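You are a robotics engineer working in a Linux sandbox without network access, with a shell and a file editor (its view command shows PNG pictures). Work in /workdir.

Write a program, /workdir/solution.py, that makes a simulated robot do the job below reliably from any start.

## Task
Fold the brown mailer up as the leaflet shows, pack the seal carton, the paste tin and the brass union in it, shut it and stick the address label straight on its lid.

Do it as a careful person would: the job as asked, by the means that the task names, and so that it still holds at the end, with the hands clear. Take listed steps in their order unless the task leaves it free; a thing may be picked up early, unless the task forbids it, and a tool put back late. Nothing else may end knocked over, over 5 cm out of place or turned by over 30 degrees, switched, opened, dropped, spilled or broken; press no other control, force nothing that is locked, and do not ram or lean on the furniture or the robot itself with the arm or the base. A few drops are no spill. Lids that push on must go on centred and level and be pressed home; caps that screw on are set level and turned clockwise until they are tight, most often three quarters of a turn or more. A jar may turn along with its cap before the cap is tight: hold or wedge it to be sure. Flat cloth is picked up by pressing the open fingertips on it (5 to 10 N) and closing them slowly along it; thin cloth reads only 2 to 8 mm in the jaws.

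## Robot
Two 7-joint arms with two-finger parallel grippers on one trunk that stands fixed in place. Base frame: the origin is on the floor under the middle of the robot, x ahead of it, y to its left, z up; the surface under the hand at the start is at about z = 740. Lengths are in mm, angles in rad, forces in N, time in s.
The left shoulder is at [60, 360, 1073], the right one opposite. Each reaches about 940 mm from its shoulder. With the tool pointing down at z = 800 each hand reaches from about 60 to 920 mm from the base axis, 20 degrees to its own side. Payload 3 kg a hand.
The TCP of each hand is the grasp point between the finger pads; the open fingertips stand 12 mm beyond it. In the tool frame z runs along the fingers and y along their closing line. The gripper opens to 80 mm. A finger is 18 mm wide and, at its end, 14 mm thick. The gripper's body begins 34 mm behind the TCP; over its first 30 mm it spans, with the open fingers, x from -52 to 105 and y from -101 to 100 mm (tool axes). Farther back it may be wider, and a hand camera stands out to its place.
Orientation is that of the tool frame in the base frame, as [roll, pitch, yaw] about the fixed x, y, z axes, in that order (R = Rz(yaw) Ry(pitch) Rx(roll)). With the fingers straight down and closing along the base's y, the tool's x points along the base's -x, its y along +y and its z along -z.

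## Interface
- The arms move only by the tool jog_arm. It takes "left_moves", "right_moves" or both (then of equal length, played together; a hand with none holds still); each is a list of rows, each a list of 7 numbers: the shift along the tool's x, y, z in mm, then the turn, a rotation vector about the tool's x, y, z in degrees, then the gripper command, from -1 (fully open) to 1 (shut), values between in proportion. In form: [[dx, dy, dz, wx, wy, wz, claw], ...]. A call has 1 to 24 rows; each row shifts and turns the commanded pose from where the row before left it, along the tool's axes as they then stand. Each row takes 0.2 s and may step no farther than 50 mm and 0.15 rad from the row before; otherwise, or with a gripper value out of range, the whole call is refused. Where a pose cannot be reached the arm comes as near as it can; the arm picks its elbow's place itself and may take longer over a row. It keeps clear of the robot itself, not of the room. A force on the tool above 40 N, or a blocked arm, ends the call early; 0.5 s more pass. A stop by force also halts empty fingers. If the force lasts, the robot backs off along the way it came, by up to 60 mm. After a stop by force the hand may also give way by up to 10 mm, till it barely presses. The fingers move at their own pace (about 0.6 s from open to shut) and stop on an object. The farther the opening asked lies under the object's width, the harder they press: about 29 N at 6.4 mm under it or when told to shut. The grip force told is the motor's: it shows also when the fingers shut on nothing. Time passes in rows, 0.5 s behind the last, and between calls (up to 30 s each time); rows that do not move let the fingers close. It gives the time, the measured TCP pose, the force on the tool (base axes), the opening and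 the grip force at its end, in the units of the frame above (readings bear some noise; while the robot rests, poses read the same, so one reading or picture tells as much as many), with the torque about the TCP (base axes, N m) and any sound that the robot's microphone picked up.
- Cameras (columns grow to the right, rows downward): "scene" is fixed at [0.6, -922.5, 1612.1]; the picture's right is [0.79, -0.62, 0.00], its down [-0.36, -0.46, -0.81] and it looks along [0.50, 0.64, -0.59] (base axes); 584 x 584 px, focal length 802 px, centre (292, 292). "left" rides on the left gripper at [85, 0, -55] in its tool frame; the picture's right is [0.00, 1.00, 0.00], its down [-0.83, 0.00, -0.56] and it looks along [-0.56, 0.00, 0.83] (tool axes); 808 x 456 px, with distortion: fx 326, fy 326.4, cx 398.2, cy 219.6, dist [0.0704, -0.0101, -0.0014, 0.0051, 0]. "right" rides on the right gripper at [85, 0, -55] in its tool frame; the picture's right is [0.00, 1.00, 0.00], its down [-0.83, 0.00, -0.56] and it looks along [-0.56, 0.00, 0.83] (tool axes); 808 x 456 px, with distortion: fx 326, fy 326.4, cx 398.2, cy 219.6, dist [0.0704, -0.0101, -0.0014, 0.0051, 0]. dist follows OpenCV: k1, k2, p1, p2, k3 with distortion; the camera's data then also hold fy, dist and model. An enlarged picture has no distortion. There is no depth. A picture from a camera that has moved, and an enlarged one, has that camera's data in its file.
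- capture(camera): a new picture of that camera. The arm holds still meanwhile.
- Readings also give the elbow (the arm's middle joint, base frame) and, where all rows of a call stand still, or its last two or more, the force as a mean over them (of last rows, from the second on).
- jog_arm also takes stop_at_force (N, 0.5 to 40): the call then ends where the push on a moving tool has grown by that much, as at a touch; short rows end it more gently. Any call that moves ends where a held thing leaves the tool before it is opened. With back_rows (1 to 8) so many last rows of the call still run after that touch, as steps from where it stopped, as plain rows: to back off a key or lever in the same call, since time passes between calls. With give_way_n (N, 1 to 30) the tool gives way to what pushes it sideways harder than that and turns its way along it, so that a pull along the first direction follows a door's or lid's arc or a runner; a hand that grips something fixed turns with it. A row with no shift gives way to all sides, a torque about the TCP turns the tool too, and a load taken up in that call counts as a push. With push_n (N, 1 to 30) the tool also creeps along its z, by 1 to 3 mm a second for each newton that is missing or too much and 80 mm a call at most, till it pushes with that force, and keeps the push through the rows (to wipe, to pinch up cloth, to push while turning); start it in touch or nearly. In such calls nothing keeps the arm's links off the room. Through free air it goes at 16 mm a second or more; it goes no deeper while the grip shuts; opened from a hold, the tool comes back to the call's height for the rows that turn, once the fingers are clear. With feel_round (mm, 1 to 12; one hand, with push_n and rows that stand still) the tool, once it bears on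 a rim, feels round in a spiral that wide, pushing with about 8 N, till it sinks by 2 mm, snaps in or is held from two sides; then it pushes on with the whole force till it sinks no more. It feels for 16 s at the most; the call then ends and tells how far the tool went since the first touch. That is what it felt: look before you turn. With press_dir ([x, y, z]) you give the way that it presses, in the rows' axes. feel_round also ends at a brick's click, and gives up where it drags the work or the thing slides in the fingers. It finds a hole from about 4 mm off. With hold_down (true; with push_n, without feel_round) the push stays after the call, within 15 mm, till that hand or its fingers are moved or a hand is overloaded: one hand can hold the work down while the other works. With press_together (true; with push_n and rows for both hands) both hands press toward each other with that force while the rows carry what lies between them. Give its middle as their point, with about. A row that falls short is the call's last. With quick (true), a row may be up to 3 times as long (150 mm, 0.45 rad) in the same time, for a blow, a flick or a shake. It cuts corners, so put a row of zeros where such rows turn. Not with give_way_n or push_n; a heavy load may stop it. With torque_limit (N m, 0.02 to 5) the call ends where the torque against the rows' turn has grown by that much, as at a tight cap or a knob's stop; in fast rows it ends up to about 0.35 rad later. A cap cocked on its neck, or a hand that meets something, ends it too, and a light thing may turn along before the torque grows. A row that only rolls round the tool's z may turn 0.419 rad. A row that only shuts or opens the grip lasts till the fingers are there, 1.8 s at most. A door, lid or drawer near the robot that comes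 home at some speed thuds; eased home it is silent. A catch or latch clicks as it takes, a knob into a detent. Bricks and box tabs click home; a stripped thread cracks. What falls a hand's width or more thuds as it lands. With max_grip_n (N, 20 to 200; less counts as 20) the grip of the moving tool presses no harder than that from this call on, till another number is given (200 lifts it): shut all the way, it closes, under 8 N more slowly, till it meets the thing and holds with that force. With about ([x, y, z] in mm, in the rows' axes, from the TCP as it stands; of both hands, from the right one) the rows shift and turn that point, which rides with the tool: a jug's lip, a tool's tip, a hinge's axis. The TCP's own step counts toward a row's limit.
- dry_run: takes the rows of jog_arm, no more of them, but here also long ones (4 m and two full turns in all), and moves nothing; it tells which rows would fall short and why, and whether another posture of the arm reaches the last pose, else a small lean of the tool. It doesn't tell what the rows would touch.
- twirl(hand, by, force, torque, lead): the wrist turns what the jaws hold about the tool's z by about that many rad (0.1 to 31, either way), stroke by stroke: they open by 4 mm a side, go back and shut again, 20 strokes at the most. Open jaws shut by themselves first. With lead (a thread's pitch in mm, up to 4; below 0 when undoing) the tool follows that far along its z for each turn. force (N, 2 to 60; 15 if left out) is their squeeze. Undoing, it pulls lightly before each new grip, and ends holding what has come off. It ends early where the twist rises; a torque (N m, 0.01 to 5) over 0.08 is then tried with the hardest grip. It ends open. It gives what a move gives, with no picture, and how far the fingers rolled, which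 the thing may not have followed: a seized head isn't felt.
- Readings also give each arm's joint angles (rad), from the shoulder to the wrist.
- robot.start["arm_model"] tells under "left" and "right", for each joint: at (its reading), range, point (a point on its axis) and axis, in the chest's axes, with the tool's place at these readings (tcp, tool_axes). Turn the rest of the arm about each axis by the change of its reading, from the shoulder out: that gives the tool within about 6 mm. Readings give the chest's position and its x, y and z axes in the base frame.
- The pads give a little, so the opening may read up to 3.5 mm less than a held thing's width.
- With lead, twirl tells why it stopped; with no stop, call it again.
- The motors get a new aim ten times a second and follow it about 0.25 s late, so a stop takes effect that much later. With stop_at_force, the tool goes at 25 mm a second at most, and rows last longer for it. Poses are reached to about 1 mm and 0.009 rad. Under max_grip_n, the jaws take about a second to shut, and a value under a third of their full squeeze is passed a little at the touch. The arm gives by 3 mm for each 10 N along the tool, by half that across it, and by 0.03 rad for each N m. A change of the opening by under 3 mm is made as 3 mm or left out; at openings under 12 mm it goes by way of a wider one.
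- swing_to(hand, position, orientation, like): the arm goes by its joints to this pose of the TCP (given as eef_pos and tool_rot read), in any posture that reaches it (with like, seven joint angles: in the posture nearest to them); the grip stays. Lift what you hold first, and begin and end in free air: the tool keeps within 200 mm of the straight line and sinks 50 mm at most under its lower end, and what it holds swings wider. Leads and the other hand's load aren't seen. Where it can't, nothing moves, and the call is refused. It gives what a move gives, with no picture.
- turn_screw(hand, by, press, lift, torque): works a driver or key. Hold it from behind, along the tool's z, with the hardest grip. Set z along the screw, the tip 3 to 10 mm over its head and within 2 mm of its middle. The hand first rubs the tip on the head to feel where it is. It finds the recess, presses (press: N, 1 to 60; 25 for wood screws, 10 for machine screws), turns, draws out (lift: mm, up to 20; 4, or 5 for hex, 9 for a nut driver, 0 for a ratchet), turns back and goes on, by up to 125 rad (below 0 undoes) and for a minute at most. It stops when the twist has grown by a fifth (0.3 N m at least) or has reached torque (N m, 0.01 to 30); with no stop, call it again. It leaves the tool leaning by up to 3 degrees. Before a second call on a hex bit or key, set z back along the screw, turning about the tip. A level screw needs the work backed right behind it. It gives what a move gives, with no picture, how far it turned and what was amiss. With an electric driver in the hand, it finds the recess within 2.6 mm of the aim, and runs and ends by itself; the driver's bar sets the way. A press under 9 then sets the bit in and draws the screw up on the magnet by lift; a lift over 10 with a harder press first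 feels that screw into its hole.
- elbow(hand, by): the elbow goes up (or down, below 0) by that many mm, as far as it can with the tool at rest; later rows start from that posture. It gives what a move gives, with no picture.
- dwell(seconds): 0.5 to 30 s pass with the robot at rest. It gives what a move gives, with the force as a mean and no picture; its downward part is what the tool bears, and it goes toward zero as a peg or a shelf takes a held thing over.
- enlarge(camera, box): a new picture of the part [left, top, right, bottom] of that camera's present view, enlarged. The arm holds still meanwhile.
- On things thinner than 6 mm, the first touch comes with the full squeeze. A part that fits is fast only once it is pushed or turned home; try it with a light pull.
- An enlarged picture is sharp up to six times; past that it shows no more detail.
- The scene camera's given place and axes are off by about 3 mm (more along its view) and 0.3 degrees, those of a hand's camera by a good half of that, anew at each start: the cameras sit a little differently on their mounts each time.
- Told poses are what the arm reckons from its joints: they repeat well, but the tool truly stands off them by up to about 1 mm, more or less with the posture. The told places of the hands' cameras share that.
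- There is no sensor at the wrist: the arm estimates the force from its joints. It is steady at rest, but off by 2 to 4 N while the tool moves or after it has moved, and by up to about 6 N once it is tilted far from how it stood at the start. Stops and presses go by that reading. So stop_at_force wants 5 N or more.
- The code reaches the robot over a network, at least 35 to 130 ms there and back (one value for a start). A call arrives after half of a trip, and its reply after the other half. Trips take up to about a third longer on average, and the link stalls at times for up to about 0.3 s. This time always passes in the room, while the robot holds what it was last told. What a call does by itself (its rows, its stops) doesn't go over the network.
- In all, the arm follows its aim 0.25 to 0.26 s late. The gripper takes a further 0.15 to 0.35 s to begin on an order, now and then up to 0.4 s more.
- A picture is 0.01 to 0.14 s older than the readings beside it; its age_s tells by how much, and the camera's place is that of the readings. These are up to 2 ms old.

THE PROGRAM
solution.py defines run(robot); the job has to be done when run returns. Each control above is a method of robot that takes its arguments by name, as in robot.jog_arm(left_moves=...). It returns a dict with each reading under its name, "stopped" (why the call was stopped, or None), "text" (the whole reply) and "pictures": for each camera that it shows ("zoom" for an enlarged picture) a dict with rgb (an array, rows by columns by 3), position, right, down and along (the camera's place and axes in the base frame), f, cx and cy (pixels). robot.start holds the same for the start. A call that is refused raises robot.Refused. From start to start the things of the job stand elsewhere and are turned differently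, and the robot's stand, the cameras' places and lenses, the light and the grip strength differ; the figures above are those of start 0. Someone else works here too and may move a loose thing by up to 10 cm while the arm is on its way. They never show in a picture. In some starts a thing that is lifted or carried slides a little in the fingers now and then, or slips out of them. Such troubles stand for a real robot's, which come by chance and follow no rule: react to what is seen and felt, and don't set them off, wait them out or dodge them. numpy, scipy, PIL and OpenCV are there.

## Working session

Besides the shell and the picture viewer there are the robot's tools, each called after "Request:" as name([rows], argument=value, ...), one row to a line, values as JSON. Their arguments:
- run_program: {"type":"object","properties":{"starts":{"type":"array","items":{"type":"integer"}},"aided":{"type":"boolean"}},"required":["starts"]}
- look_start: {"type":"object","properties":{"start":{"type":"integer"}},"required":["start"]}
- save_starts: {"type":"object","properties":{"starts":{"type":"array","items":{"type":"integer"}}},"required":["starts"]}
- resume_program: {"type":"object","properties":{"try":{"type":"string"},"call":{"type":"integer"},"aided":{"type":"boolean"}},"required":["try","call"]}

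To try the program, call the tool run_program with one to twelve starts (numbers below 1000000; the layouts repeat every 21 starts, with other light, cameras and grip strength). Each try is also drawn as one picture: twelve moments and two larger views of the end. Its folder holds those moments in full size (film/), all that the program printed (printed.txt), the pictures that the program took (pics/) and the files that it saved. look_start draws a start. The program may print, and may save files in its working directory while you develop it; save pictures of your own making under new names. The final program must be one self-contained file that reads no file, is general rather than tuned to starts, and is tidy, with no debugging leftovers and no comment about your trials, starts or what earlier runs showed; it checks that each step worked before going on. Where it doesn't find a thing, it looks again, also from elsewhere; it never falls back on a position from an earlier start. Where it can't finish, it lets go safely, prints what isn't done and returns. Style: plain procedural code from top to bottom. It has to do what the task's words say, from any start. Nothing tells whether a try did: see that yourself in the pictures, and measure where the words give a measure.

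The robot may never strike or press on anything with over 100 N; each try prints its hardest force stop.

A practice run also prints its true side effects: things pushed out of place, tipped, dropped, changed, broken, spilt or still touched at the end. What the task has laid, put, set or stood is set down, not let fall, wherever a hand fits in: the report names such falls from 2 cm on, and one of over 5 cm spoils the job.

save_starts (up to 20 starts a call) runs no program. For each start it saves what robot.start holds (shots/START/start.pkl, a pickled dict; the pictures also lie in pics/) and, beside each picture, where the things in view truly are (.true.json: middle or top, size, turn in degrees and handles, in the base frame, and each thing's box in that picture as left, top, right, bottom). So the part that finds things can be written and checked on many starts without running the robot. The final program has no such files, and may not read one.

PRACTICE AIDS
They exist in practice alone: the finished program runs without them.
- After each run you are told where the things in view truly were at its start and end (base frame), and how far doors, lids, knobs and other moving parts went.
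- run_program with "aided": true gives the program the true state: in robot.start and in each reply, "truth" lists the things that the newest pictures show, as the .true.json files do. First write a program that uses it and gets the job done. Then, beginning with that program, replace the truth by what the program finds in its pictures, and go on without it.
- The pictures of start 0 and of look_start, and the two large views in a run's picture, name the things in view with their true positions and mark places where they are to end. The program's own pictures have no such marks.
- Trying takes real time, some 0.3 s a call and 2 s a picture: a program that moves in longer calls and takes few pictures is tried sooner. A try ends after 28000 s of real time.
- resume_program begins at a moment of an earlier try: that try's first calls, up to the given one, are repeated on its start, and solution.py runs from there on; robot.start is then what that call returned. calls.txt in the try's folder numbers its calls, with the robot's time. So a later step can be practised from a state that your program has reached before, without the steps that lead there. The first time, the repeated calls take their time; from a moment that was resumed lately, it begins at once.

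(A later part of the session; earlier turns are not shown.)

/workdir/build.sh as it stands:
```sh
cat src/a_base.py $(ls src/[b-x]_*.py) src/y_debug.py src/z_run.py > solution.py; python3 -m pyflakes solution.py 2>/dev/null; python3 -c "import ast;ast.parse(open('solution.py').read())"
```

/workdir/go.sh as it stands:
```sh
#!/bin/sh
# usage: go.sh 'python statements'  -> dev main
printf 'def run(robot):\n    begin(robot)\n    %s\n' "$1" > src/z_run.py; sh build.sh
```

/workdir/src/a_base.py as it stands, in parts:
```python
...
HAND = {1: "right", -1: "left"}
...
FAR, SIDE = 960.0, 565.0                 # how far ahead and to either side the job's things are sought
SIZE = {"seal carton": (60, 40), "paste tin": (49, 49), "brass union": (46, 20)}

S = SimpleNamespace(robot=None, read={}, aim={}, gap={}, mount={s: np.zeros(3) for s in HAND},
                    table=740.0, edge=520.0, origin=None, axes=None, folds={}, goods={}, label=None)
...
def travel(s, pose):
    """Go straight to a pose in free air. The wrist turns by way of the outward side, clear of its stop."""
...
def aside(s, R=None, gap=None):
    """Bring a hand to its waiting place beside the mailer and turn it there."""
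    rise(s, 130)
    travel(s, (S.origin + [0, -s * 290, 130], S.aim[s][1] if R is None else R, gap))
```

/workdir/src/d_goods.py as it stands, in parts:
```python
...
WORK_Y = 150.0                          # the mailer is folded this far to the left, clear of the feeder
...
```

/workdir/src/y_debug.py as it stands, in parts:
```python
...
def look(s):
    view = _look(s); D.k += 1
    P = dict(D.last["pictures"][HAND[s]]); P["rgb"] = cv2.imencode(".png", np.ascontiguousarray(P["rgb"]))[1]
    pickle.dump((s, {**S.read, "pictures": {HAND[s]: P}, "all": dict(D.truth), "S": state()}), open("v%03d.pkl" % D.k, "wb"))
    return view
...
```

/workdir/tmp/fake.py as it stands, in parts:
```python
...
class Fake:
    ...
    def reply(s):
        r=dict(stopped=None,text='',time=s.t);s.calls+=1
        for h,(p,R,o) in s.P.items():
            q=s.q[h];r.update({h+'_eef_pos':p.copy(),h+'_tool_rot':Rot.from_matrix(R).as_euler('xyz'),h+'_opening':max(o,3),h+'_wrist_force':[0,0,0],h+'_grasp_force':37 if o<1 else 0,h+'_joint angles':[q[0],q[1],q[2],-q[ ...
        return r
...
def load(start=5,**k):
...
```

```bash
cd /workdir; cat src/c_find.py src/d_goods.py src/e_square.py
```

```text
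# ---------------------------------------------------------------- finding the things

COLOUR = {"seal carton": "blue", "paste tin": "yellow", "brass union": "brass"}
MIDDLE = (0, 45, 0)                     # the middle of the flat blank, in its own frame


def find_edge(views):
    """How far ahead the table begins: where the dark floor gives way to its pale top."""
    steps = []
    for view in views:
        x, y = view.ground[..., 0], view.ground[..., 1]
        for strip in range(-450, 450, 50):
            near = view.clear & (y >= strip) & (y < strip + 50) & (x >= 350) & (x < 590)
            bins = ((x[near] - 350) // 3).astype(int)
            count = np.bincount(bins, minlength=80)
            light = np.bincount(bins, np.clip(view.light[near], -0.8, 0), 80) / np.where(count, count, np.nan)
            rises = np.nan_to_num(np.convolve(light, [1, 1, 1, -1, -1, -1], "valid") / 3)
            if rises.max() > 0.25:
                steps.append(350 + 3 * (rises.argmax() + 3))
    return float(np.median(steps)) if len(steps) > 5 else None


def find_blank(views):
    flat = mailer({})
    guesses = [(*(spot - MIDDLE[1] * unit(yaw + 90)), yaw)
               for spot in patches(views, "card", 0, 1) for yaw in range(0, 360, 15)]
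    if guesses:
        pose = fit(views, lambda *pose: [("card", placed(flat, *pose))], guesses, (25, 25, 8))
        log("blank", pose, match(views, "card", placed(flat, *pose)))
        if match(views, "card", placed(flat, *pose)) > 0.55:
            place_mailer(*pose)
            return True
    return False


def good_shape(name):
    long, short = np.array(SIZE[name]) / 2
    if name == "paste tin":
        return prism([long * unit(a) for a in range(0, 360, 20)], 0, 17)
    if name == "brass union":
        return np.array([(x, *(9 * unit(a) + (0, 8.5))) for x in (-long, long) for a in range(0, 360, 60)])
    return block((-long, long), (-short, short), (0, 17))


def find_goods(views):
    """The goods that these views show, each with its spot and its turn. The union has the tin's colour and
    would fit inside it, so the tin is struck out before the union is sought."""
    found = {}
    for name, colour in COLOUR.items():
        shape = good_shape(name)
        guesses = [(*spot, yaw) for spot in patches(views, colour, 10, 3) for yaw in range(0, 180, 30)]
        if guesses:
            pose = fit(views, lambda *pose: [(colour, placed([shape], *pose))], guesses, (5, 5, 12))
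            log(name, pose, match(views, colour, placed([shape], *pose)))
            if match(views, colour, placed([shape], *pose)) > -0.05:
                found[name] = pose[:2], pose[2]
                for view in views if name == "paste tin" else []:
                    view.rated["brass"][cover(view, placed([1.2 * shape - 2 * Z], *pose)) > 0] = -1
    return found


def find_label(views):
    """Find the middle of the label on its feeder, and the heading from its free end to its stuck end."""
    feeder, label = [block((-1, 104), (-58, 58), (0, 74))], [block((-37, 37), (-27, 27), (75,))]

    def layers(*pose):
        return [("dark", placed(feeder, *pose))] + 2 * [("white", placed(label, *pose))]

    guesses = [(*(spot - 50 * unit(yaw)), yaw) for spot in patches(views, "dark", 50, 2) for yaw in range(-90, 91, 20)]
    if guesses:
        pose = fit(views, layers, guesses, (10, 10, 8))
        log("label", pose, match(views, "white", placed(label, *pose)))
        if match(views, "dark", placed(feeder, *pose)) > 0 and match(views, "white", placed(label, *pose)) > 0.6:
            S.label = pose
            return True
    return False


def look_ahead(s, x, y):
    rise(s, 260)
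    travel(s, (np.array([x, y, S.table + 300]), upright((-1, 0)), OPEN))
    return look(s)


def survey():
    for s in HAND:
        calibrate(s, look_ahead(s, 470, 60 - s * 210))
    views = []
    for x, spread in ((470, 210), (660, 260), (430, 330), (580, 350)):
        fresh = [look_ahead(s, x, 60 - s * spread) for s in HAND]
        edge = find_edge(views + fresh)
        if edge is not None and abs(edge - S.edge) > 6:
            S.edge, fresh = edge, [look(s) for s in HAND]
        views += fresh
        S.goods = find_goods(views)
        if edge is not None and len(S.goods) == len(SIZE) and find_blank(views) and find_label(views):
            return
    raise Failed("the table's edge, the blank, the three goods and the label were not all seen")


def look_from_side(s, height=250):
    rise(s, 130)
    travel(s, (at(0, 25, height) + [0, -s * 200, 0], upright((0, -s)), OPEN))
    return look(s)


# ---------------------------------------------------------------- the goods

SHOULDER = np.array([60.0, 360.0])      # of the left arm, which handles the goods
WORK_Y = 150.0                          # the mailer is folded this far to the left, clear of the feeder


def grasp(spot, closing, lean, height, gap):
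    """The left hand's pose over a spot, closing along a heading and leaning toward its camera."""
    camera = unit(170 + wrap(closing + 90 - 170, 180))
    R = spin(np.cross(Z, [*camera, 0]), lean) @ upright(camera)
    return np.array([*spot, S.table + height + 6]) - (TIP - 6) * R[:, 2], R, gap


def clearance(point, pieces):
    """How far a point of the table lies from the nearest of some pieces, seen from above."""
    return min(-cv2.pointPolygonTest(cv2.convexHull(piece[:, :2].astype(np.float32)), tuple(map(float, point)), True)
               for piece in pieces)


def other_goods(name):
    return [placed([good_shape(other)], *spot, yaw)[0] for other, (spot, yaw) in S.goods.items() if other != name]


def far_lean(spot):
    """The hand reaches far spots only when it leans back toward the robot."""
    return float(np.clip((np.linalg.norm(spot - SHOULDER) - 770) / 3.5, 0, 26))


def easiest_grip(name):
    """The closing heading and the width across which a good is taken with room for both fingers."""
    (spot, yaw), (long, short) = S.goods[name], SIZE[name]
    across = heading(spot - SHOULDER) + 90

    def merit(grip):
        closing, width = grip
        room = min(clearance(spot + k * (width / 2 + 15) * unit(closing), other_goods(name)) for k in (1, -1))
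        return min(room, 22) - abs(wrap(closing - across, 180)) * (0.03 + far_lean(spot) / 100)

    grips = [(across + a, long) for a in range(0, 180, 15)] if long == short else [(yaw, long), (yaw + 90, short)]
    return max(grips, key=merit)


def seek_good(name):
    """Look for a good from farther up, round the spot where it was last seen."""
    spot = S.goods[name][0]
    for dx, dy in ((-40, 0), (-130, 60), (-100, -70), (30, 40)):
        found = find_goods([look_ahead(-1, np.clip(spot[0] + dx, 440, 760), spot[1] + dy)])
        if name in found:
            S.goods[name] = found[name]
            return
    raise Failed("the %s was lost from sight" % name)


def pick(name, grip, lean=0.0):
    """Look at a good from close by and take it off the table. Gives the closing heading, the width and the lean."""
    for _ in range(4):
        spot = S.goods[name][0]
        closing, width = grip(name)
        leaning = max(lean, far_lean(spot))
        travel(-1, grasp(spot, closing, leaning, 70, OPEN))
        found = find_goods([look(-1)])
        if name not in found:
            seek_good(name)
            continue
        S.goods[name] = found[name]
        if np.linalg.norm(found[name][0] - spot) < 15 and abs(wrap(grip(name)[0] - closing, 180)) < 20:
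            spot, closing = found[name][0], grip(name)[0]
            travel(-1, grasp(spot, closing, leaning, 30, width + 16))
            move(-1, grasp(spot, closing, leaning, 5, None), step=5, stop_at_force=10)
            move(-1, (None, None, 0), still=7, max_grip_n=20)
            log("grip", name, width, opening(-1))
            if not width - 5 < opening(-1) < width + 4:
                raise Stopped("the %s is not in the jaws" % name)
            move(-1, grasp(spot, closing, leaning, 29, None), step=12)
            return closing, width, leaning
    raise Failed("the %s did not stay where it was seen" % name)


def release(gap):
    move(-1, (None, None, gap), still=3, max_grip_n=200)


def parking_merit(name, place):
    """How well a spot lies out of the way of the blank, of the hands and of the other goods; 0 is good enough."""
    x, y = place
    blank = [at(0, 0, 0) + piece @ S.axes.T for piece in mailer({})]
    return min(0, x - 715, 850 - x, y - 355, 490 - y, np.linalg.norm(place - work_middle()) - 280,
               clearance(place, other_goods(name)) - 58, clearance(place, blank) - 40)


def work_middle():
    """Where the blank's middle lies when its front wall overhangs the table's edge."""
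    return np.array([S.edge + 70 + MIDDLE[1], WORK_Y])


def park_goods():
    """Set the goods down where the folding will not disturb them."""
    places = [np.array([x, y], float) for x in range(725, 841, 15) for y in range(365, 486, 15)]
    aside(1)
    for _ in range(10):
        merits = {name: parking_merit(name, spot) for name, (spot, _) in S.goods.items()}
        name = min(merits, key=merits.get)
        if merits[name] > -8:
            return
        try:
            closing, width, lean = pick(name, easiest_grip)
            spot, yaw = S.goods[name]
            place = max(places, key=lambda place: parking_merit(name, place) + abs(place - [780, 425]).sum() / 200)
            move(-1, grasp(place, closing, lean, 29, 0), step=30)
            move(-1, grasp(place, closing, lean, 6, 0), step=8)
            S.goods[name] = place, yaw
            release(width + 16)
            rise(-1, 80)
        except Stopped:
            release(OPEN)
            S.aim[-1] = measured(-1)
            S.goods[name] = S.aim[-1][0][:2], S.goods[name][1]
            seek_good(name)
    raise Failed("the goods could not be cleared from the blank's way")


def pack(name, x, y, lean):
    spot, yaw = S.goods[name]
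    closing, width = (yaw + 90, SIZE[name][1]) if name == "seal carton" else (yaw, SIZE[name][0])
    pick(name, 90 if name == "paste tin" else closing, width, lean)

    def inside(x, y, z):
        return tips((x, y, z), tool((0, -1), (0, -lean)), 0)

    low = 18.5 + 0.43 * lean
    travel(-1, inside(-255, 110, 30))
    move(-1, inside(-255, y, 30), inside(-205, y - 15, 34))
    move(-1, inside(-200, y - 15, 82), inside(x, y - 0.16 * lean * 6, 82))
    move(-1, inside(x, y, low + 5), step=20)
    move(-1, inside(x, y, low), step=3)
    move(-1, (None, None, width + 6), still=3, max_grip_n=200)
    report("packed", ("left",))
    move(-1, drawn_back(S.aim[-1], 62), step=20)
    move(-1, (at(-255, -30, 100),), (at(-255, 110, 90),))


# ---------------------------------------------------------------- laying the blank square at the table's edge

# Edges at which a finger turns the blank anticlockwise, each as a point and the way it is pushed.
PUSHES = (((195, -49.5), (0, 1)), ((-195, 49.5), (0, -1)), ((77, 235), (-1, 0)), ((131, 174), (-1, 0)),
          ((-139.5, -77), (1, 0)), ((100, -110), (0, 1)))


def touch(s, pose, newtons, hold=False):
    """Come down to a pose that is a little above a surface, and press on that surface."""
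    rise(s, 130)
    travel(s, drawn_back(pose, 110))
    move(s, drawn_back(pose, 12))
    move(s, pose, step=6)
    press(s, newtons, hold)


def slide_blank(shift):
    """Drag the blank under two fingertips. They slip on it by about a third."""
    aside(-1)
    touch(1, (at(*MIDDLE) + (8 + TIP) * Z, upright((-1, 0)), OPEN), 10)
    way = shift * min(1.45, 190 / np.linalg.norm(shift))
    move(1, (S.aim[1][0] + [*way, 0],), step=10, push_n=10)
    back_off(1, 120)


def turn_blank(degrees):
    """Pin the blank's middle with the right hand and push one of its edges round with the left."""
    way, middle = np.sign(degrees), at(*MIDDLE)
    first, last = -2.0, np.degrees(np.arccos((S.edge + 28 - middle[0]) / 200))

    def stroke(push):
        """How far a push can go, between the right arm's place and the table's edge, and how handy it lies."""
        direction = heading(at(way * push[0][0], push[0][1], 0) - middle)
        room = (last - direction if way > 0 else direction - first) * (first <= direction <= last)
        return min(room, abs(degrees)), -abs(direction - 75)

    push = max(PUSHES, key=stroke)
    (x, y), (dx, dy) = push
    ahead = S.axes @ [way * dx, dy, 0]
    contact = at(way * x, y, 8 + TIP) - (NARROW / 2 + THICK) * ahead
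    R = upright(way * np.cross(ahead, Z))
    aside(-1)
    pin = spin(X, 28) @ upright((0, -1))
    touch(1, (middle + 10 * Z - TIP * pin[:, 2], pin, NARROW), 9, hold=True)
    touch(-1, (contact - 7 * ahead, R, NARROW), 6)
    turns = [spin(Z, a) for a in np.linspace(0, way * stroke(push)[0], 2 + int(stroke(push)[0] / 4))]
    move(-1, *[(middle + T @ (contact - middle), T @ R) for T in turns], step=15, push_n=6)
    move(-1, (S.aim[-1][0] - 5 * turns[-1] @ ahead + 6 * Z,), step=4)
    back_off(-1, 120)
    aside(-1)
    back_off(1, 120)


def square_blank():
    for _ in range(14):
        if not any(find_blank([look_from_side(s, height) for s in HAND]) for height in (250, 340)):
            raise Failed("the blank was lost from sight")
        shift, turn = work_middle() - at(*MIDDLE)[:2], wrap(-90 - heading(S.axes[:, 0]))
        if not (-35 if abs(turn) > 3.5 else -8) < shift[0] < 8 or abs(shift[1]) > 15:
            slide_blank(shift)
        elif abs(turn) > 3.5:
            turn_blank(turn)
        else:
            return
    raise Failed("the blank could not be laid square at the table's edge")
```

```bash
cd /workdir; cat src/f_fold.py src/g_shut.py src/h_label.py src/y_debug.py src/z_run.py
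```

```text
# ---------------------------------------------------------------- folding

FRONT_CREASE, BACK_CREASE = (0, -HALF, 1.5), (0, HALF, 1.5)


def fold_front():
    """Take the overhanging front wall by its faces, start the back crease with it, then stand it up."""
    def held(angle, gap=0.0):
        return swung((at(62, -HALF, 54.5), tool((1, 0)), gap), FRONT_CREASE, X, 90 - angle)

    stay = tips((-66, 74, 8), tool((0, 1), (-14, 12)), 14)
    travel(-1, drawn_back(stay, 120))
    move(-1, drawn_back(stay, 12))
    move(-1, stay, step=6)
    press(-1, 12, hold=True)
    report("held")
    fork = (at(62, -HALF - 50, 1.5), held(20)[1], 30)
    aside(1, tool((1, 0)), 30)
    move(1, (at(110, -115, 110),), (at(62, -135, 60), held(55)[1]), drawn_back(fork, 40))
    move(1, fork, step=10)
    move(1, held(20, 14), step=6, still=1)
    jaws(1, 0)
    report("fork")
    move(1, *[swung(held(20), BACK_CREASE, X, -a) for a in range(5, 56, 5)])
    wait(3)
    report("base up")
    move(1, *[swung(held(20), BACK_CREASE, X, -a) for a in range(50, 24, -5)])
    back_off(-1, 110)
    aside(-1)
    move(1, *[swung(held(20), BACK_CREASE, X, -a) for a in range(20, -1, -5)])
    report("base down")
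    move(1, *[held(a) for a in range(27, 119, 7)])
    wait(5)
    report("front up")
    move(1, *[held(a) for a in range(112, 69, -7)])
    jaws(1, 40)
    back_off(1, 90)
    aside(1)
    report("front rest")


def fold_back():
    """Push the lid over toward the front till the back wall is folded far enough to stand by itself."""
    def behind(radius, angle, gap=OPEN, lean=10):
        y, z = np.array([HALF, 1.5]) + radius * unit(angle) + 1.5 * unit(angle - 90)
        return tips((-20, y, z), tool((-1, 0), (0, lean)), gap, (0, -1), THICK)

    stay = tips((180, 0, 14), tool((1, 0), (20, 0)), 70)
    travel(1, drawn_back(stay, 120))
    move(1, drawn_back(stay, 12))
    move(1, stay, step=6)
    press(1, 14, hold=True)
    start = behind(222, 10, NARROW, 0)
    travel(-1, (start[0] + 130 * Z, *start[1:]))
    move(-1, start)
    report("behind")
    move(-1, *[behind(205, a, NARROW, 0) for a in (14, 20, 26, 32, 40)], step=12)
    report("40")
    move(-1, *[behind(200, a, NARROW, 0) for a in (48, 56, 64, 72, 80)], step=15)
    over = [(197, 90), (195, 100), (195, 110), (195, 120), (195, 128), (190, 135), (150, 138), (100, 139), (52, 139)]
    move(-1, *[behind(r, a, gap) for (r, a), gap in zip(over, (20, 35, 50, 65) + (OPEN,) * 5)], step=15)
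    report("139")
    move(-1, behind(47, 152), step=2)
    wait(10)
    report("overfold")
    move(-1, behind(52, 139), step=4)
    move(-1, *[behind(*o) for o in over[::-1]], behind(195, 80), behind(200, 70), step=15)
    back_off(-1, 70)
    move(-1, (at(-200, 100, 270),))
    aside(-1)
    back_off(1, 100)
    report("back rest")


def wall_hold(s, gap=0.0):
    """The pose in which a hand holds the upright front wall, leaning away from the other hand."""
    return at(s * 52, -HALF, 44), tool((s, 0), (s * 25, 0)), gap


def take_front_wall(s, leaning):
    grip = swung(wall_hold(s, 60), FRONT_CREASE, X, leaning)
    aside(s, grip[1], 60)
    high = drawn_back(grip, 70)
    move(s, (high[0] - 25 * S.axes[:, 1],), (drawn_back(grip, 30)[0] - 8 * S.axes[:, 1],))
    move(s, grip, step=12)
    jaws(s, 0)
    move(s, wall_hold(s), step=4)
    move(s, (wall_hold(s)[0] - 2 * Z,), step=1.5)
    report("wall taken")


def carry_mailer(s, x, y):
    """Slide the mailer by its held front wall to a place, square to the robot."""
    place_mailer(x, y, -90)
    move(s, (wall_hold(s)[0] + Z, wall_hold(s)[1]), step=8)
    move(s, (wall_hold(s)[0] - 2 * Z,), step=1.5)


def leave_front_wall(s):
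    jaws(s, 40)
    move(s, (drawn_back(S.aim[s], 70)[0] - 12 * S.axes[:, 1],), step=20)
    aside(s)


def around(hinge, radius, angle):
    """Where the middle of a fingertip stands when it pushes a flap to this angle: outward, and off its wall."""
    normal = unit(angle - 90)
    return np.array([hinge, 0]) + radius * unit(angle) + normal * (1.5 + np.abs(normal) @ [THICK / 2, WIDE / 2])


def fold_front_ear(s):
    def pushing(angle):
        x, off = around(90, 33, angle)
        return tips((s * x, off - HALF, 31), tool((0, -1)), OPEN, (-s, 0), THICK / 2)

    aside(s, tool((0, -1)), OPEN)
    move(s, drawn_back(pushing(-25), 70), pushing(-25))
    move(s, *[pushing(a) for a in range(-10, 161, 10)], step=8)
    wait(8)
    report("front ear")
    move(s, *[pushing(a) for a in range(150, 59, -15)], step=10)
    back_off(s, 70)
    report("front ear rest")


def fold_back_ear(s):
    """The wing above the ear bars the way round, so the ear is first pulled forward from the side."""
    def pulling(x, off):
        return tips((s * x, HALF - off, 14), tool((s, 0), (s * 30, 0)), OPEN, (0, 1))

    def pushing(angle):
        x, off = around(90, 33, angle)
        wall = np.interp(angle, [90, 160], [86, 66])
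        y, z = np.array([HALF, 1.5]) + 24 * unit(180 - wall) * [-1, 1] + off * unit(90 + wall)
        return tips((s * x, y, z), tool((0, -1), (0, -25)), OPEN, (-s, 0), THICK / 2)

    aside(s, pulling(0, 0)[1], OPEN)
    move(s, drawn_back(pulling(170, -24), 70), pulling(170, -24))
    move(s, pulling(124, -24), pulling(124, 10), pulling(120, 25), pulling(113, 37), step=10)
    wait(3)
    report("pulled")
    move(s, pulling(124, 20), pulling(170, 15), step=15)
    back_off(s, 80)
    aside(s, pushing(0)[1], OPEN)
    outside = (pushing(35)[0] + s * 35 * S.axes[:, 0], *pushing(35)[1:])
    move(s, drawn_back(outside, 60), outside)
    report("pull rest")
    move(s, *[pushing(a) for a in range(40, 161, 10)], step=8)
    wait(8)
    report("back ear")
    move(s, *[pushing(a) for a in range(150, 59, -15)], step=10)
    back_off(s, 80)
    report("back ear rest")


def on_flap(outer, over, along):
    """A point on the outer face of the inner side wall, with the outer wall at one angle and the inner wall
    turned over from it by another."""
    return (np.array([93.3, 1.5]) + 57.9 * unit(outer) + 6.9 * unit(outer + min(over, 90))
            + along * unit(outer + over) + 1.5 * unit(outer + over - 90))


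def side_pose(s, point, gap, lean, finger, depth=0.0, y=-6):
    return tips((s * point[0], y, point[1]), tool((0, -1), (s * lean, 0)), gap, (s * finger, 0), depth)


def raise_side(s):
    """Tip the blank by the held front wall, get a finger under the side flap and fold it up."""
    aside(s, side_pose(s, (0, 0), OPEN, 30, 1)[1], OPEN)
    hold = wall_hold(-s)
    move(-s, (hold[0] + S.axes @ [0, 4, 32], hold[1]), step=6)
    report("tipped")
    move(s, side_pose(s, (250, 70), OPEN, 30, 1, y=-28), side_pose(s, (240, 12), OPEN, 30, 1, y=-28))
    move(s, side_pose(s, (203, 11), OPEN, 30, 1, y=-28), step=15)
    move(-s, (hold[0] + 5 * Z,), step=6)
    move(-s, (hold[0] - 2 * Z,), step=1.5)
    report("under")
    up = ((20, 0, OPEN, 30), (32, 6, OPEN, 30), (45, 14, 60, 30), (58, 24, 40, 25), (70, 36, 35, 20))
    way = [side_pose(s, on_flap(a, b, 42), gap, lean, 1) for a, b, gap, lean in up]
    move(s, *way, step=10)
    report("side up")
    move(s, *way[::-1][:4], side_pose(s, (245, 55), OPEN, 30, 1), step=15)
    back_off(s, 80)
    report("side rest")


def stand_back_wall(s):
    def behind(y, z):
        return tips((s * 55, y, z), tool((0, -1)), OPEN, (-s, 0), THICK / 2)

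    aside(s, tool((0, -1)), OPEN)
    move(s, (at(s * 280, -20, 250),), behind(165, 240), behind(165, 180))
    move(s, behind(100, 188), behind(47, 192), step=10)
    report("erect")
    move(s, behind(75, 192), step=10)
    move(s, behind(75, 240), (at(s * 280, -20, 250),))


def close_side(s):
    """Roll the side flap over the ears, squeeze its tabs to their slots and press them home."""
    def inner(point, gap, lean):
        return side_pose(s, point, gap, lean, -1, THICK)

    aside(s, inner((0, 0), 55, 22)[1], 55)
    move(s, inner((235, 110), 55, 22), inner((235, 40), 55, 22))
    move(s, *[inner(on_flap(a, b, 57) - [0, 14], 55, 22) for a, b in ((30, 0), (45, 5), (60, 8), (75, 10), (88, 12))],
         *[inner(on_flap(90, b, 46), 55, 22) for b in (30, 50, 65)], step=10)
    report("over")
    for over, lean, outside in ((78, 25, 102), (90, 25, 97), (100, 22, 95.5), (110, 19, 95.5), (120, 16, 95.5),
                                (135, 9, 95.5), (150, 0, 95.5)):
        point = on_flap(90, over, 37)
        move(s, side_pose(s, point, (outside - point[0]) / unit(lean)[0], lean, -1), step=6, still=1)
    report("150")
    move(s, side_pose(s, (96, 24), 26, -8, 1), step=6, still=2)
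    move(s, (side_pose(s, (95, 24), 16, -8, 1)[0], None, 0), step=6, still=4)
    report("squeeze")
    for newtons in (18, 28):
        move(s, still=7, push_n=newtons, max_grip_n=20)
    report("squeeze 2")
    move(s, (None, None, 30), still=3, max_grip_n=200)
    back_off(s, 70)
    top = tips((s * 88, -6, 70), tool((0, -1)), NARROW, (s, 0), THICK / 2)
    move(s, drawn_back(top, 25), still=3)
    move(s, top, step=8)
    for newtons in (10, 20):
        press(s, newtons)
        report("top")
    wait(2)
    back_off(s, 35)
    move(s, (at(s * 150, -6, 130),))
    report("side done")


# ---------------------------------------------------------------- shutting

LID_CREASE = np.array([55.5, 59.8])     # y and z, with the back wall standing
LID, TUCK = 103.4, 51.3


def take_side_wall(s):
    grip = tips((s * 90, -24, 34), tool((0, -1), (0, -22)), 40)
    aside(s, grip[1], 40)
    move(s, (at(s * 200, -60, 110),), drawn_back(grip, 55))
    move(s, grip, step=12)
    jaws(s, 0)
    move(s, (grip[0] - 2 * Z,), step=1.5)


def leave_side_wall(s):
    jaws(s, 40)
    back_off(s, 55)
    move(s, (at(s * 200, -60, 110),))
    aside(s)


def fold_wing(s):
    def pushing(angle):
        x, off = around(82, 38, angle)
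        give = np.interp(angle, [0, 60, 90, 150], [0, -4, 0, 6])
        R = tool((0, -1), (s * 25, np.interp(angle, [100, 150], [0, -15])))
        return tips((s * x, LID_CREASE[0] - off + give, LID_CREASE[1] + 50), R, OPEN, (-s, 0), THICK / 2)

    aside(s, pushing(0)[1], OPEN)
    move(s, (pushing(-25)[0] + s * 50 * S.axes[:, 0],), pushing(-25))
    move(s, *[pushing(a) for a in range(-10, 81, 10)], step=8)
    report("wing 80")
    move(s, *[pushing(a) for a in range(90, 161, 10)], step=8)
    wait(8)
    report("wing")
    move(s, *[pushing(a) for a in range(150, 59, -15)], step=10)
    aside(s)
    report("wing rest")


def backstop(s, off=0.0, x=60):
    """A fingertip behind the back wall, which keeps the mailer from sliding away."""
    return tips((s * x, HALF + 9 + off, 48), tool((0, -1), (s * 28, 25)), 60, (-s, 0), THICK / 2)


def set_backstop(s):
    aside(s, backstop(s)[1], 60)
    move(s, (backstop(s, 25)[0] + S.axes @ [s * 90, 0, 20],), backstop(s, 15))
    move(s, backstop(s), step=5)


def leave_backstop(s):
    move(s, backstop(s, 15), (backstop(s, 25)[0] + S.axes @ [s * 90, 0, 20],))
    aside(s)


def fold_tuck():
    """Take the tuck flap by its faces and roll it forward."""
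    crease = (-5, LID_CREASE[0] - 2, LID_CREASE[1] + LID + 0.5)

    def held(angle, gap=0.0):
        return swung((at(*crease) + 36 * Z, tool((1, 0), (25, 0)), gap), crease, X, angle)

    aside(1, tool((1, 0)), 60)
    move(1, (at(200, 45, 250),), drawn_back(held(0, 60), 45))
    move(1, held(0, 60), step=12)
    jaws(1, 0)
    move(1, *[held(a) for a in range(5, 46, 5)])
    report("tuck 45")
    move(1, *[held(a) for a in range(50, 89, 4)])
    wait(6)
    report("tuck")
    move(1, *[held(a) for a in range(80, 47, -8)])
    jaws(1, 30)
    back_off(1, 45)
    move(1, (S.aim[1][0] + 50 * Z,))
    report("tuck rest")


def on_tuck(lid, tuck, along):
    return LID_CREASE + LID * unit(90 + lid) + along * unit(90 + lid + tuck) + 1.5 * unit(lid + tuck)


def guiding(lid, tuck):
    """The pose in which a fingertip on the tuck flap holds the lid and the flap at these angles."""
    y, z = on_tuck(lid, tuck, 23)
    z += THICK * max(0, np.tan(np.radians(90 - min(lid + tuck, 90))))
    lean = np.interp(lid + tuck, [90, 160], [32, 5]), np.interp(lid + tuck, [110, 170], [0, -27])
    return tips((-41, y, z + 3), tool((1, 0), lean), 30, (0, 1), THICK)


def shut_lid():
    start = guiding(0, 48)
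    move(1, (start[0] + S.axes @ [40, 0, 30], *start[1:]), (start[0] + 12 * Z,))
    move(1, start, guiding(12, 50), guiding(25, 53), step=5)
    move(1, guiding(36, 62), step=4)
    move(-1, backstop(-1, 4, 50), backstop(-1, 4, 37), backstop(-1, 0, 37), step=6)
    report("36")
    for lid, tuck in ((43, 75), (48, 90), (51, 103), (54, 112), (62, 113), (69, 110), (75, 105)):
        move(1, guiding(lid, tuck), step=4)
        report("%d %d" % (lid, tuck))
    wait(3)
    move(1, (S.aim[1][0] + S.axes @ [0, -22, 2],), step=5)
    report("free")
    top = tips((-10, -42, 120), tool((1, 0), (10, 0)), 30, (0, 1), THICK / 2)
    move(1, (S.aim[1][0] + 55 * Z,), top)
    report("above")
    move(1, (top[0] - 50 * Z,), step=6)
    report("lid low")
    press(1, 12)
    wait(10)
    report("lid pressed")
    back_off(1, 60)
    leave_backstop(-1)
    report("lid rest")


# ---------------------------------------------------------------- the label

LABEL = (54.0, 74.0)
SLANT = 38.0                            # how far the fingers point down while they hold the label
LID_TOP = 60.0


def label_hold(point, along, gap):
    """The right hand's pose with its fingertips at a point, pointing along a heading and closing from above."""
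    ahead = np.append(unit(along), 0)
    R = spin(np.cross(ahead, Z), 90 - SLANT) @ upright(unit(along - 90))
    return point - TIP * R[:, 2], R, gap


def peel_label(centre, along):
    ahead = np.append(unit(along), 0)
    bite = centre - 21 * ahead + 6 * Z
    travel(1, label_hold(bite - 50 * ahead + 70 * Z, along, 34))
    move(1, label_hold(bite - 35 * ahead, along, 34))
    move(1, label_hold(bite, along, 34), step=10)
    move(1, (None, None, 0), still=5)
    show("grip")
    move(1, *[label_hold(bite + 11 * k * Z + 0.6 * k * k * ahead, along, 0) for k in (1, 2, 3, 4)], step=3)
    move(1, (S.aim[1][0] + 30 * Z,), step=8)
    show("free")


def stick_label():
    """Lay the label down from its far end, pin it there with the left hand and draw the right one out."""
    def held(y, z, gap=0):
        return label_hold(at(0, LABEL[1] / 2 + y, LID_TOP + z), heading(S.axes[:, 1]), gap)

    pin = tips((-8, 26, LID_TOP + 12), tool((-1, 0), (-35, 12)), 70, (0, -1), THICK / 2)
    aside(-1, pin[1], 70)
    move(1, held(-44, 90), step=25)
    move(1, held(-44, 46), step=10)
    move(1, held(-44, 39), held(-49, 32), held(-54, 22), held(-57, 13), step=2)
    show("low")
    move(-1, drawn_back(pin, 70), drawn_back(pin, 15))
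    move(-1, (pin[0] - 9 * Z,), step=3)
    move(-1, (pin[0] - 12 * Z,), step=1)
    show("pinned")
    move(1, held(-57, 13, 8), still=3)
    move(1, held(-66, 15, 10), held(-85, 15, 12), step=2)
    show("back")
    move(1, held(-110, 35, 12), step=10)
    move(-1, (pin[0] + 10 * Z,), step=5)
    back_off(-1, 70)
    aside(-1)
    show("off")


def smooth_label():
    def over(y, gap, z=10):
        return tips((0, y, LID_TOP + z), tool((0, -1)), gap)

    travel(1, over(28, NARROW, 60))
    for gap, row in ((NARROW, (28, 10, -9, -27)), (26, (-27, -9, 10, 28))):
        for y in row:
            move(1, over(y, gap), step=15)
            move(1, over(y, gap, 3), step=4)
            press(1, 8)
            back_off(1, 10)
    show("smooth")
    aside(1)


import pickle
np.set_printoptions(precision=1, suppress=True, linewidth=200)
D = SimpleNamespace(truth={}, fresh={}, k=0, n=0, calls=-1, quiet=True)
_note = note
def note(reply):
    D.calls += 1
    if reply.get("truth"):
        D.fresh = {t["name"]: t for t in reply["truth"]}; D.truth.update(D.fresh)
    for l in reply.get("text", "").split("\n"):
        if l.startswith("heard"): print("   ", l)
    if "left_joint angles" in reply:
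        with open("joints.txt", "a") as f: print("%.1f" % reply["time"], np.array(reply["left_joint angles"]), np.array(reply["right_joint angles"]), np.array(reply["left_wrist_force"]), np.array(reply["right_wrist_force"]), file=f)
    D.last = reply
    return _note(reply)
_look = look
def look(s):
    view = _look(s); D.k += 1
    P = dict(D.last["pictures"][HAND[s]]); P["rgb"] = cv2.imencode(".png", np.ascontiguousarray(P["rgb"]))[1]
    pickle.dump((s, {**S.read, "pictures": {HAND[s]: P}, "all": dict(D.truth), "S": state()}), open("v%03d.pkl" % D.k, "wb"))
    return view
def state(): return {k: v for k, v in vars(S).items() if k not in ("robot", "read")}
def checkpoint(name):
    note(S.robot.dwell(seconds=0.5)) if 0 else move(1 if S.gap[1] > 1 else -1, still=1)
    pickle.dump((state(), D.truth, D.calls, D.k), open("cp_%s.pkl" % name.replace(" ", "_"), "wb")); print("== %s: call %d t=%.0f v%d" % (name, D.calls, S.read["time"], D.k))
def restore(robot, blob):
    st, D.truth, calls, D.k = pickle.loads(blob); vars(S).update(st); S.robot = robot; note(robot.start); D.calls = calls
def debug_stop(s, reply, p):
    known = ('time', 'left_', 'right_', 'chest', 'left joints', 'right joints', 'stop')
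    print("  !!", HAND[s], "t=%.0f" % reply["time"], (reply["stopped"] or "")[:90], "err", measured(s)[0] - p,
          [l[55:170] for l in reply["text"].split("\n") if not l.startswith(known)], np.array(S.read[HAND[s] + "_joint angles"]))
def short(n): return n[13:].replace("right ", "R").replace("left ", "L").replace(" wall", "").replace("front", "f").replace("back", "b").replace(" ear", "E").replace("lid wing", "wing").replace("wall ", "")
def angles(seen):
    return " ".join("%s=%.0f" % (short(n), t["now"]) for n, t in sorted(seen.items()) if "now" in t and abs(t["now"]) > 1.5 and abs(t["now"] - 90) > (3.5 if "ear" in n or "inner" in n or "outer" in n or "top" in n else -1))
def report(tag, cams=("left", "right")):
    if D.quiet is True or (D.quiet and tag not in D.quiet): return
    seen = {}
    for c in cams:
        note(S.robot.capture(camera=c)); seen.update(D.fresh)
    m = D.truth["brown mailer"]
    print("%-14s t=%.0f" % (tag, S.read["time"]), angles(seen),
          "| d", (S.axes.T @ (np.array(m["centre"]) - S.origin)).round(), m["yaw"], m["tilt"], "L", (S.axes.T @ force(-1)).round(), "R", (S.axes.T @ force(1)).round(), "o %.0f %.0f" % (opening(-1), opening(1)))
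show = report
def log(tag, *a):
    t = D.truth.get({"blank": "brown mailer", "mailer": "brown mailer", "label": "address label"}.get(tag, tag))
    if t is not None and tag in SIZE and (tag not in D.fresh or a[1] < -0.3): return
    if t is not None:
        e = np.array(a[0][:3]) - [*t["centre"][:2], t["yaw"] + 90 * (tag == "label")]; e[2] = wrap(e[2], 180 if tag in SIZE else 360) * (tag != "paste tin")
        print("  %s t=%.0f" % (tag, S.read["time"]), np.array(a[0]).round(), "err", e, *["%.2f" % x if isinstance(x, float) else x for x in a[1:]], angles(D.truth) * (tag == "mailer"))
    else: print("  %s t=%.0f" % (tag, S.read["time"]), *[np.round(x, 2) if isinstance(x, (float, np.ndarray)) else x for x in a])
def begin(robot):
    S.robot = robot; note(robot.start)
    for s in HAND:
        S.aim[s] = measured(s); S.gap[s] = opening(s)
def run(robot):
    begin(robot)
    survey(); print(S.edge, S.mount); park_goods(); square_blank(); checkpoint("square")
```

```bash
cd /workdir; cat runs/057_start0/printed.txt | head -60; ls runs/057_start0; cat tmp/off.py; cat tmp/v4.py
```

```text
  seal carton t=14 [ 874. -343.   -9.] err [ 360.  -586.7  -10.4] 0.23 
  paste tin t=14 [789. 238.   3.] err [ 1.5 -2.3  0. ] 0.76 
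  brass union t=14 [579. 281.  98.] err [-0.5 -0.7 -2.6] 0.22 
  blank t=14 [613. -37.  40.] err [  -2.4  -75.2 -111.1] 0.88 
  label t=14 [ 840. -403.   98.] err [ 49.8 -41.2  88.9] 0.00 
  seal carton t=21 [514. 251. 128.] err [ -0.2   7.3 -52.8] 0.50 
  paste tin t=21 [788. 238.   9.] err [ 0.3 -1.5  0. ] 0.44 
  brass union t=21 [578. 282. 100.] err [-0.8  0.2 -0.7] 0.29 
  blank t=21 [626. -37.  39.] err [  11.1  -74.9 -112.4] 0.79 
  label t=21 [ 790. -363.    8.] err [ 0.2 -1.  -0.6] 0.95 
428.0 {1: array([ 2.2, -0.8,  0. ]), -1: array([1.4, 0.3, 0.2])}
  seal carton t=28 [514. 243.  -0.] err [ 0.5 -0.5 -1. ] 0.91 
  paste tin t=28 [598. 274.  29.] err [-190.2   33.6    0. ] -0.29 
  brass union t=28 [580. 280. 102.] err [ 1.2 -2.1  0.6] 0.54 
  seal carton t=31 [514. 243.  -0.] err [ 0.1 -0.8 -1.1] 0.83 
  paste tin t=31 [793. 236. -77.] err [ 5.2 -3.8 -0. ] 0.88 
  brass union t=31 [580. 280. 100.] err [ 0.8 -1.8 -0.8] 0.80 
  grip t=37 seal carton 40 39.0
  seal carton t=46 [727. 365.   1.] err [ 1.7 -1.2  0.9] 0.90 
  paste tin t=46 [789. 236.  39.] err [ 0.7 -3.6  0. ] 0.87 
  brass union t=46 [578. 280. 100.] err [-0.9 -1.7 -1.5] 0.62 
  grip t=52 brass union 46 45.5
  seal carton t=62 [726. 367.   0.] err [0.6 0.8 0.1] 0.88 
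  paste tin t=62 [789. 239.  33.] err [ 0.5 -1.   0. ] 0.87 
  grip t=68 paste tin 49 48.0
  blank t=83 [615.  38. 151.] err [-0.4  0.5 -0.2] 0.95 
  !! right t=99  err [  -0.8   -0.1 -101.4] ['an: row 2 (row 2: the arm would meet the other arm; short by 11.0 mm and 0.0 rad)'] [ 0.8  0.9  0.1  1.4 -0.1  0.8  0.9]
Traceback (most recent call last):
  File "solution.py", line 1148, in run
    survey(); print(S.edge, S.mount); park_goods(); square_blank(); checkpoint("square")
                                                    ~~~~~~~~~~~~^^
  File "solution.py", line 667, in square_blank
    slide_blank(shift)
    ~~~~~~~~~~~^^^^^^^
  File "solution.py", line 630, in slide_blank
    back_off(1, 120)
    ~~~~~~~~^^^^^^^^
  File "solution.py", line 118, in back_off
    move(s, (p - distance * R[:, 2],), step=20, still=1)
    ~~~~^^^^^^^^^^^^^^^^^^^^^^^^^^^^^^^^^^^^^^^^^^^^^^^^
  File "solution.py", line 93, in move
    raise Stopped(reply["stopped"] or "the %s hand did not reach its pose" % HAND[s])
<run_path>.Stopped: the right hand did not reach its pose
calls.txt
film
film.png
joints.txt
pics
printed.txt
solution.py
v001.pkl
v002.pkl
v003.pkl
v004.pkl
v005.pkl
v006.pkl
v007.pkl
v008.pkl
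v009.pkl
v010.pkl
v011.pkl
v012.pkl
v013.pkl
v014.pkl
"offline vision helper: feeds saved pictures to look()"
import sys,glob,json,pickle,cv2,numpy as np
from scipy.spatial.transform import Rotation as Rot
sys.path.insert(0,'/workdir/tmp')
def code():
    g={};exec(''.join(open(f).read() for f in sorted(glob.glob('/workdir/src/[a-x]_*.py'))),g);return g
class Rb:
    def __init__(s,d): s.d=d
    def capture(s,camera): return s.d
def shot_views(g,start,sides=(1,-1)):
    d=pickle.load(open(f'/workdir/shots/{start}/start.pkl','rb'));g['S'].robot=Rb(d);out=[]
    for s in sides:
        v=g['look'](s);v.rgb=und(d['pictures'][g['HAND'][s]],v);out.append(v)
    return out
def pkl_view(g,f):
    s,d=pickle.load(open(f,'rb'));P=d['pictures'][g['HAND'][s]];P['rgb']=cv2.imdecode(P['rgb'],1);g['S'].robot=Rb(d);v=g['look'](s);v.rgb=und(d['pictures'][g['HAND'][s]],v);v.truth=d['all'];v.fresh={t['name']:t for t in d.get('truth',[])};v.reply=d;return v
def und(P,v):
    K=np.array([[v.focal[0],0,v.centre[0]],[0,v.focal[1],v.centre[1]],[0,0,1]]);return cv2.undistort(np.ascontiguousarray(P['rgb']),K,np.array(P['dist']))
def feat(v,keys): 
    return np.dstack([((v.rated[k]+1)*127).astype(np.uint8) for k in keys])
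def sheet(ims,cols,w,out='/workdir/tmp/a.png'):
    ims=[cv2.resize(i,(w,int(i.shape[0]*w/i.shape[1])),interpolation=cv2.INTER_AREA) for i in ims];ims+=[0*ims[0]]*(-len(ims)%cols)
    cv2.imwrite(out,np.vstack([np.hstack(ims[k:k+cols]) for k in range(0,len(ims),cols)])[:,:,::-1])
def outline(g,v,pieces,im=None,col=(255,0,0)):
    im=v.rgb.copy() if im is None else im
    c,_=cv2.findContours(g['cover'](v,pieces),cv2.RETR_LIST,cv2.CHAIN_APPROX_NONE);cv2.drawContours(im,c,-1,col,1);return im
RUNS=sorted(glob.glob('/workdir/runs/055_*'))
from off import *
import time
np.set_printoptions(precision=1,suppress=True,linewidth=200)
g=code();S=g['S'];globals().update({k:v for k,v in g.items() if not k.startswith('__')})
for r in RUNS[int(sys.argv[1])::2]:
    S.edge=520
    for s,k in((1,1),(-1,2)): S.mount[s]=np.zeros(3);pkl_view(g,f'{r}/v{k:03d}.pkl');calibrate(s)
    V=[pkl_view(g,f'{r}/v{k:03d}.pkl') for k in (1,2)];S.edge=find_edge(V)
    V=[pkl_view(g,f'{r}/v{k:03d}.pkl') for k in range(1,11)];T=V[-1].truth
    m=T['brown mailer'];tp=np.array([*m['centre'][:2],m['yaw']]);flat=mailer({});L=lambda *p:[('card',placed(flat,*p))]
    t=time.time();p=fit(V[:2],L,[(*(s-45*unit(y+90)),y) for s in patches(V[:2],'card',0,1) for y in range(0,360,15)],(25,25,8));dt=time.time()-t
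    e=lambda p,tp,per=360:np.array([*(p-tp)[:2],wrap((p-tp)[2],per)])
    print(r[-2:],'edge',S.edge,'blank',e(p,tp),'%.2f %.1fs'%(match(V[:2],'card',placed(flat,*p)),dt),'over',e(fit(V[4:6],L,[p],(4,4,2)),tp))
    G=find_goods(V[:4]);out=''
    for k,n in enumerate(SIZE):
        tp=np.array([*T[n]['centre'][:2],T[n]['yaw']]);H=find_goods([V[6+k]])
        for F in (G,H): out+=' %s'%n[:5]+(' %s %.2f'%(e(np.r_[F[n][0],F[n][1]],tp,180)[:2 if k==1 else 3],F[n][2]) if n in F else ' NONE')
    print('   ',out)
    f=T['address label'];tp=np.array([*f['centre'][:2],f['yaw']+90])
    print('    label',*['%s %.2f %.2f'%(e(p,tp),a,b) for p,a,b in (find_label(V[:4]),find_label(V[9:]))])
```

```bash
cd /workdir; cat > tmp/off.py <<'E'
"offline vision helper: feeds saved pictures to look()"
import sys,glob,json,pickle,cv2,numpy as np
from scipy.spatial.transform import Rotation as Rot
sys.path.insert(0,'/workdir/tmp')
np.set_printoptions(precision=1,suppress=True,linewidth=200)
def code():
    g={};exec(''.join(open(f).read() for f in sorted(glob.glob('/workdir/src/[a-x]_*.py'))),g)
    g['move']=lambda *a,**k:None; g['log']=lambda *a:None; return g
class Rb:
    def __init__(s,d): s.d=d
    def capture(s,camera): return s.d
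def pkl_view(g,f,state=False):
    s,d=pickle.load(open(f,'rb'));P=d['pictures'][g['HAND'][s]];P['rgb']=cv2.imdecode(P['rgb'],1);g['S'].robot=Rb(d)
    if state: vars(g['S']).update(d['S'])
    v=g['look'](s);v.rgb=und(d['pictures'][g['HAND'][s]],v);v.truth=d['all'];v.fresh={t['name']:t for t in d.get('truth',[])};v.reply=d;v.s=s;return v
def und(P,v):
    K=np.array([[v.focal[0],0,v.centre[0]],[0,v.focal[1],v.centre[1]],[0,0,1]]);return cv2.undistort(np.ascontiguousarray(P['rgb']),K,np.array(P['dist']))
def feat(v,keys): 
    return np.dstack([((v.rated[k]+1)*127).astype(np.uint8) for k in keys])
def sheet(ims,cols,w,out='/workdir/tmp/a.png'):
    ims=[cv2.resize(i,(w,int(i.shape[0]*w/i.shape[1])),interpolation=cv2.INTER_AREA) for i in ims];ims+=[0*ims[0]]*(-len(ims)%cols)
    cv2.imwrite(out,np.vstack([np.hstack(ims[k:k+cols]) for k in range(0,len(ims),cols)])[:,:,::-1])
def outline(g,v,pieces,im=None,col=(255,0,0)):
    im=v.rgb.copy() if im is None else im
    c,_=cv2.findContours(g['cover'](v,pieces),cv2.RETR_LIST,cv2.CHAIN_APPROX_NONE);cv2.drawContours(im,c,-1,col,1);return im
RUNS=sorted(glob.glob('/workdir/runs/055_*'))
E
cat > tmp/v5.py <<'E'
from off import *
g=code();S=g['S']
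V=[pkl_view(g,f'/workdir/runs/057_start0/v{k:03d}.pkl',True) for k in range(1,9)]
for v in V: print(v.reply['S']['edge'],v.reply['time'],v.position)
sheet([x for v in V[2:6] for x in (v.rgb,feat(v,('card','yellow','blue')))],2,600)
E
cd tmp; python3 v5.py
```

```text
520.0 4.2 [ 384.6 -149.6 1095.8]
520.0 7.2 [ 386.4  269.7 1095.3]
520.0 10.3 [ 382.4 -149.4 1095.4]
520.0 12.7 [ 384.9  270.1 1095.2]
520.0 13.6 [ 382.4 -149.4 1095.4]
520.0 14.5 [ 384.9  270.1 1095.2]
428.0 18.1 [ 572.4 -200.  1095.4]
428.0 21.3 [ 574.   320.1 1095.1]
```

```bash
cd /workdir; python3 - <<'E'
import re
def sub(f,a,b):
    t=open(f).read(); assert t.count(a)==1,(f,a,t.count(a)); open(f,'w').write(t.replace(a,b))
sub('src/c_find.py',"""            S.edge, fresh = edge, [look(s) for s in HAND]
""","""            S.edge = edge
            views, fresh = [], [look(s) for s in HAND]
""")
sub('src/a_base.py',"""    travel(s, (S.origin + [0, -s * 290, 130], S.aim[s][1] if R is None else R, gap))""",
"""    y = -s * (max(-s * S.origin[1], -s * WORK_Y) + 290)
    travel(s, (np.array([S.origin[0], y, S.table + 130]), S.aim[s][1] if R is None else R, gap))""")
sub('src/a_base.py',"""SIZE = {""","""WORK_Y = 150.0                          # the mailer is folded this far to the left, clear of the feeder
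SIZE = {""")
sub('src/d_goods.py',"""WORK_Y = 150.0                          # the mailer is folded this far to the left, clear of the feeder
""","")
E
./go.sh 'survey(); print(S.edge, S.mount); park_goods(); checkpoint("parked"); square_blank(); checkpoint("square")'
```

```text
(no output)
```

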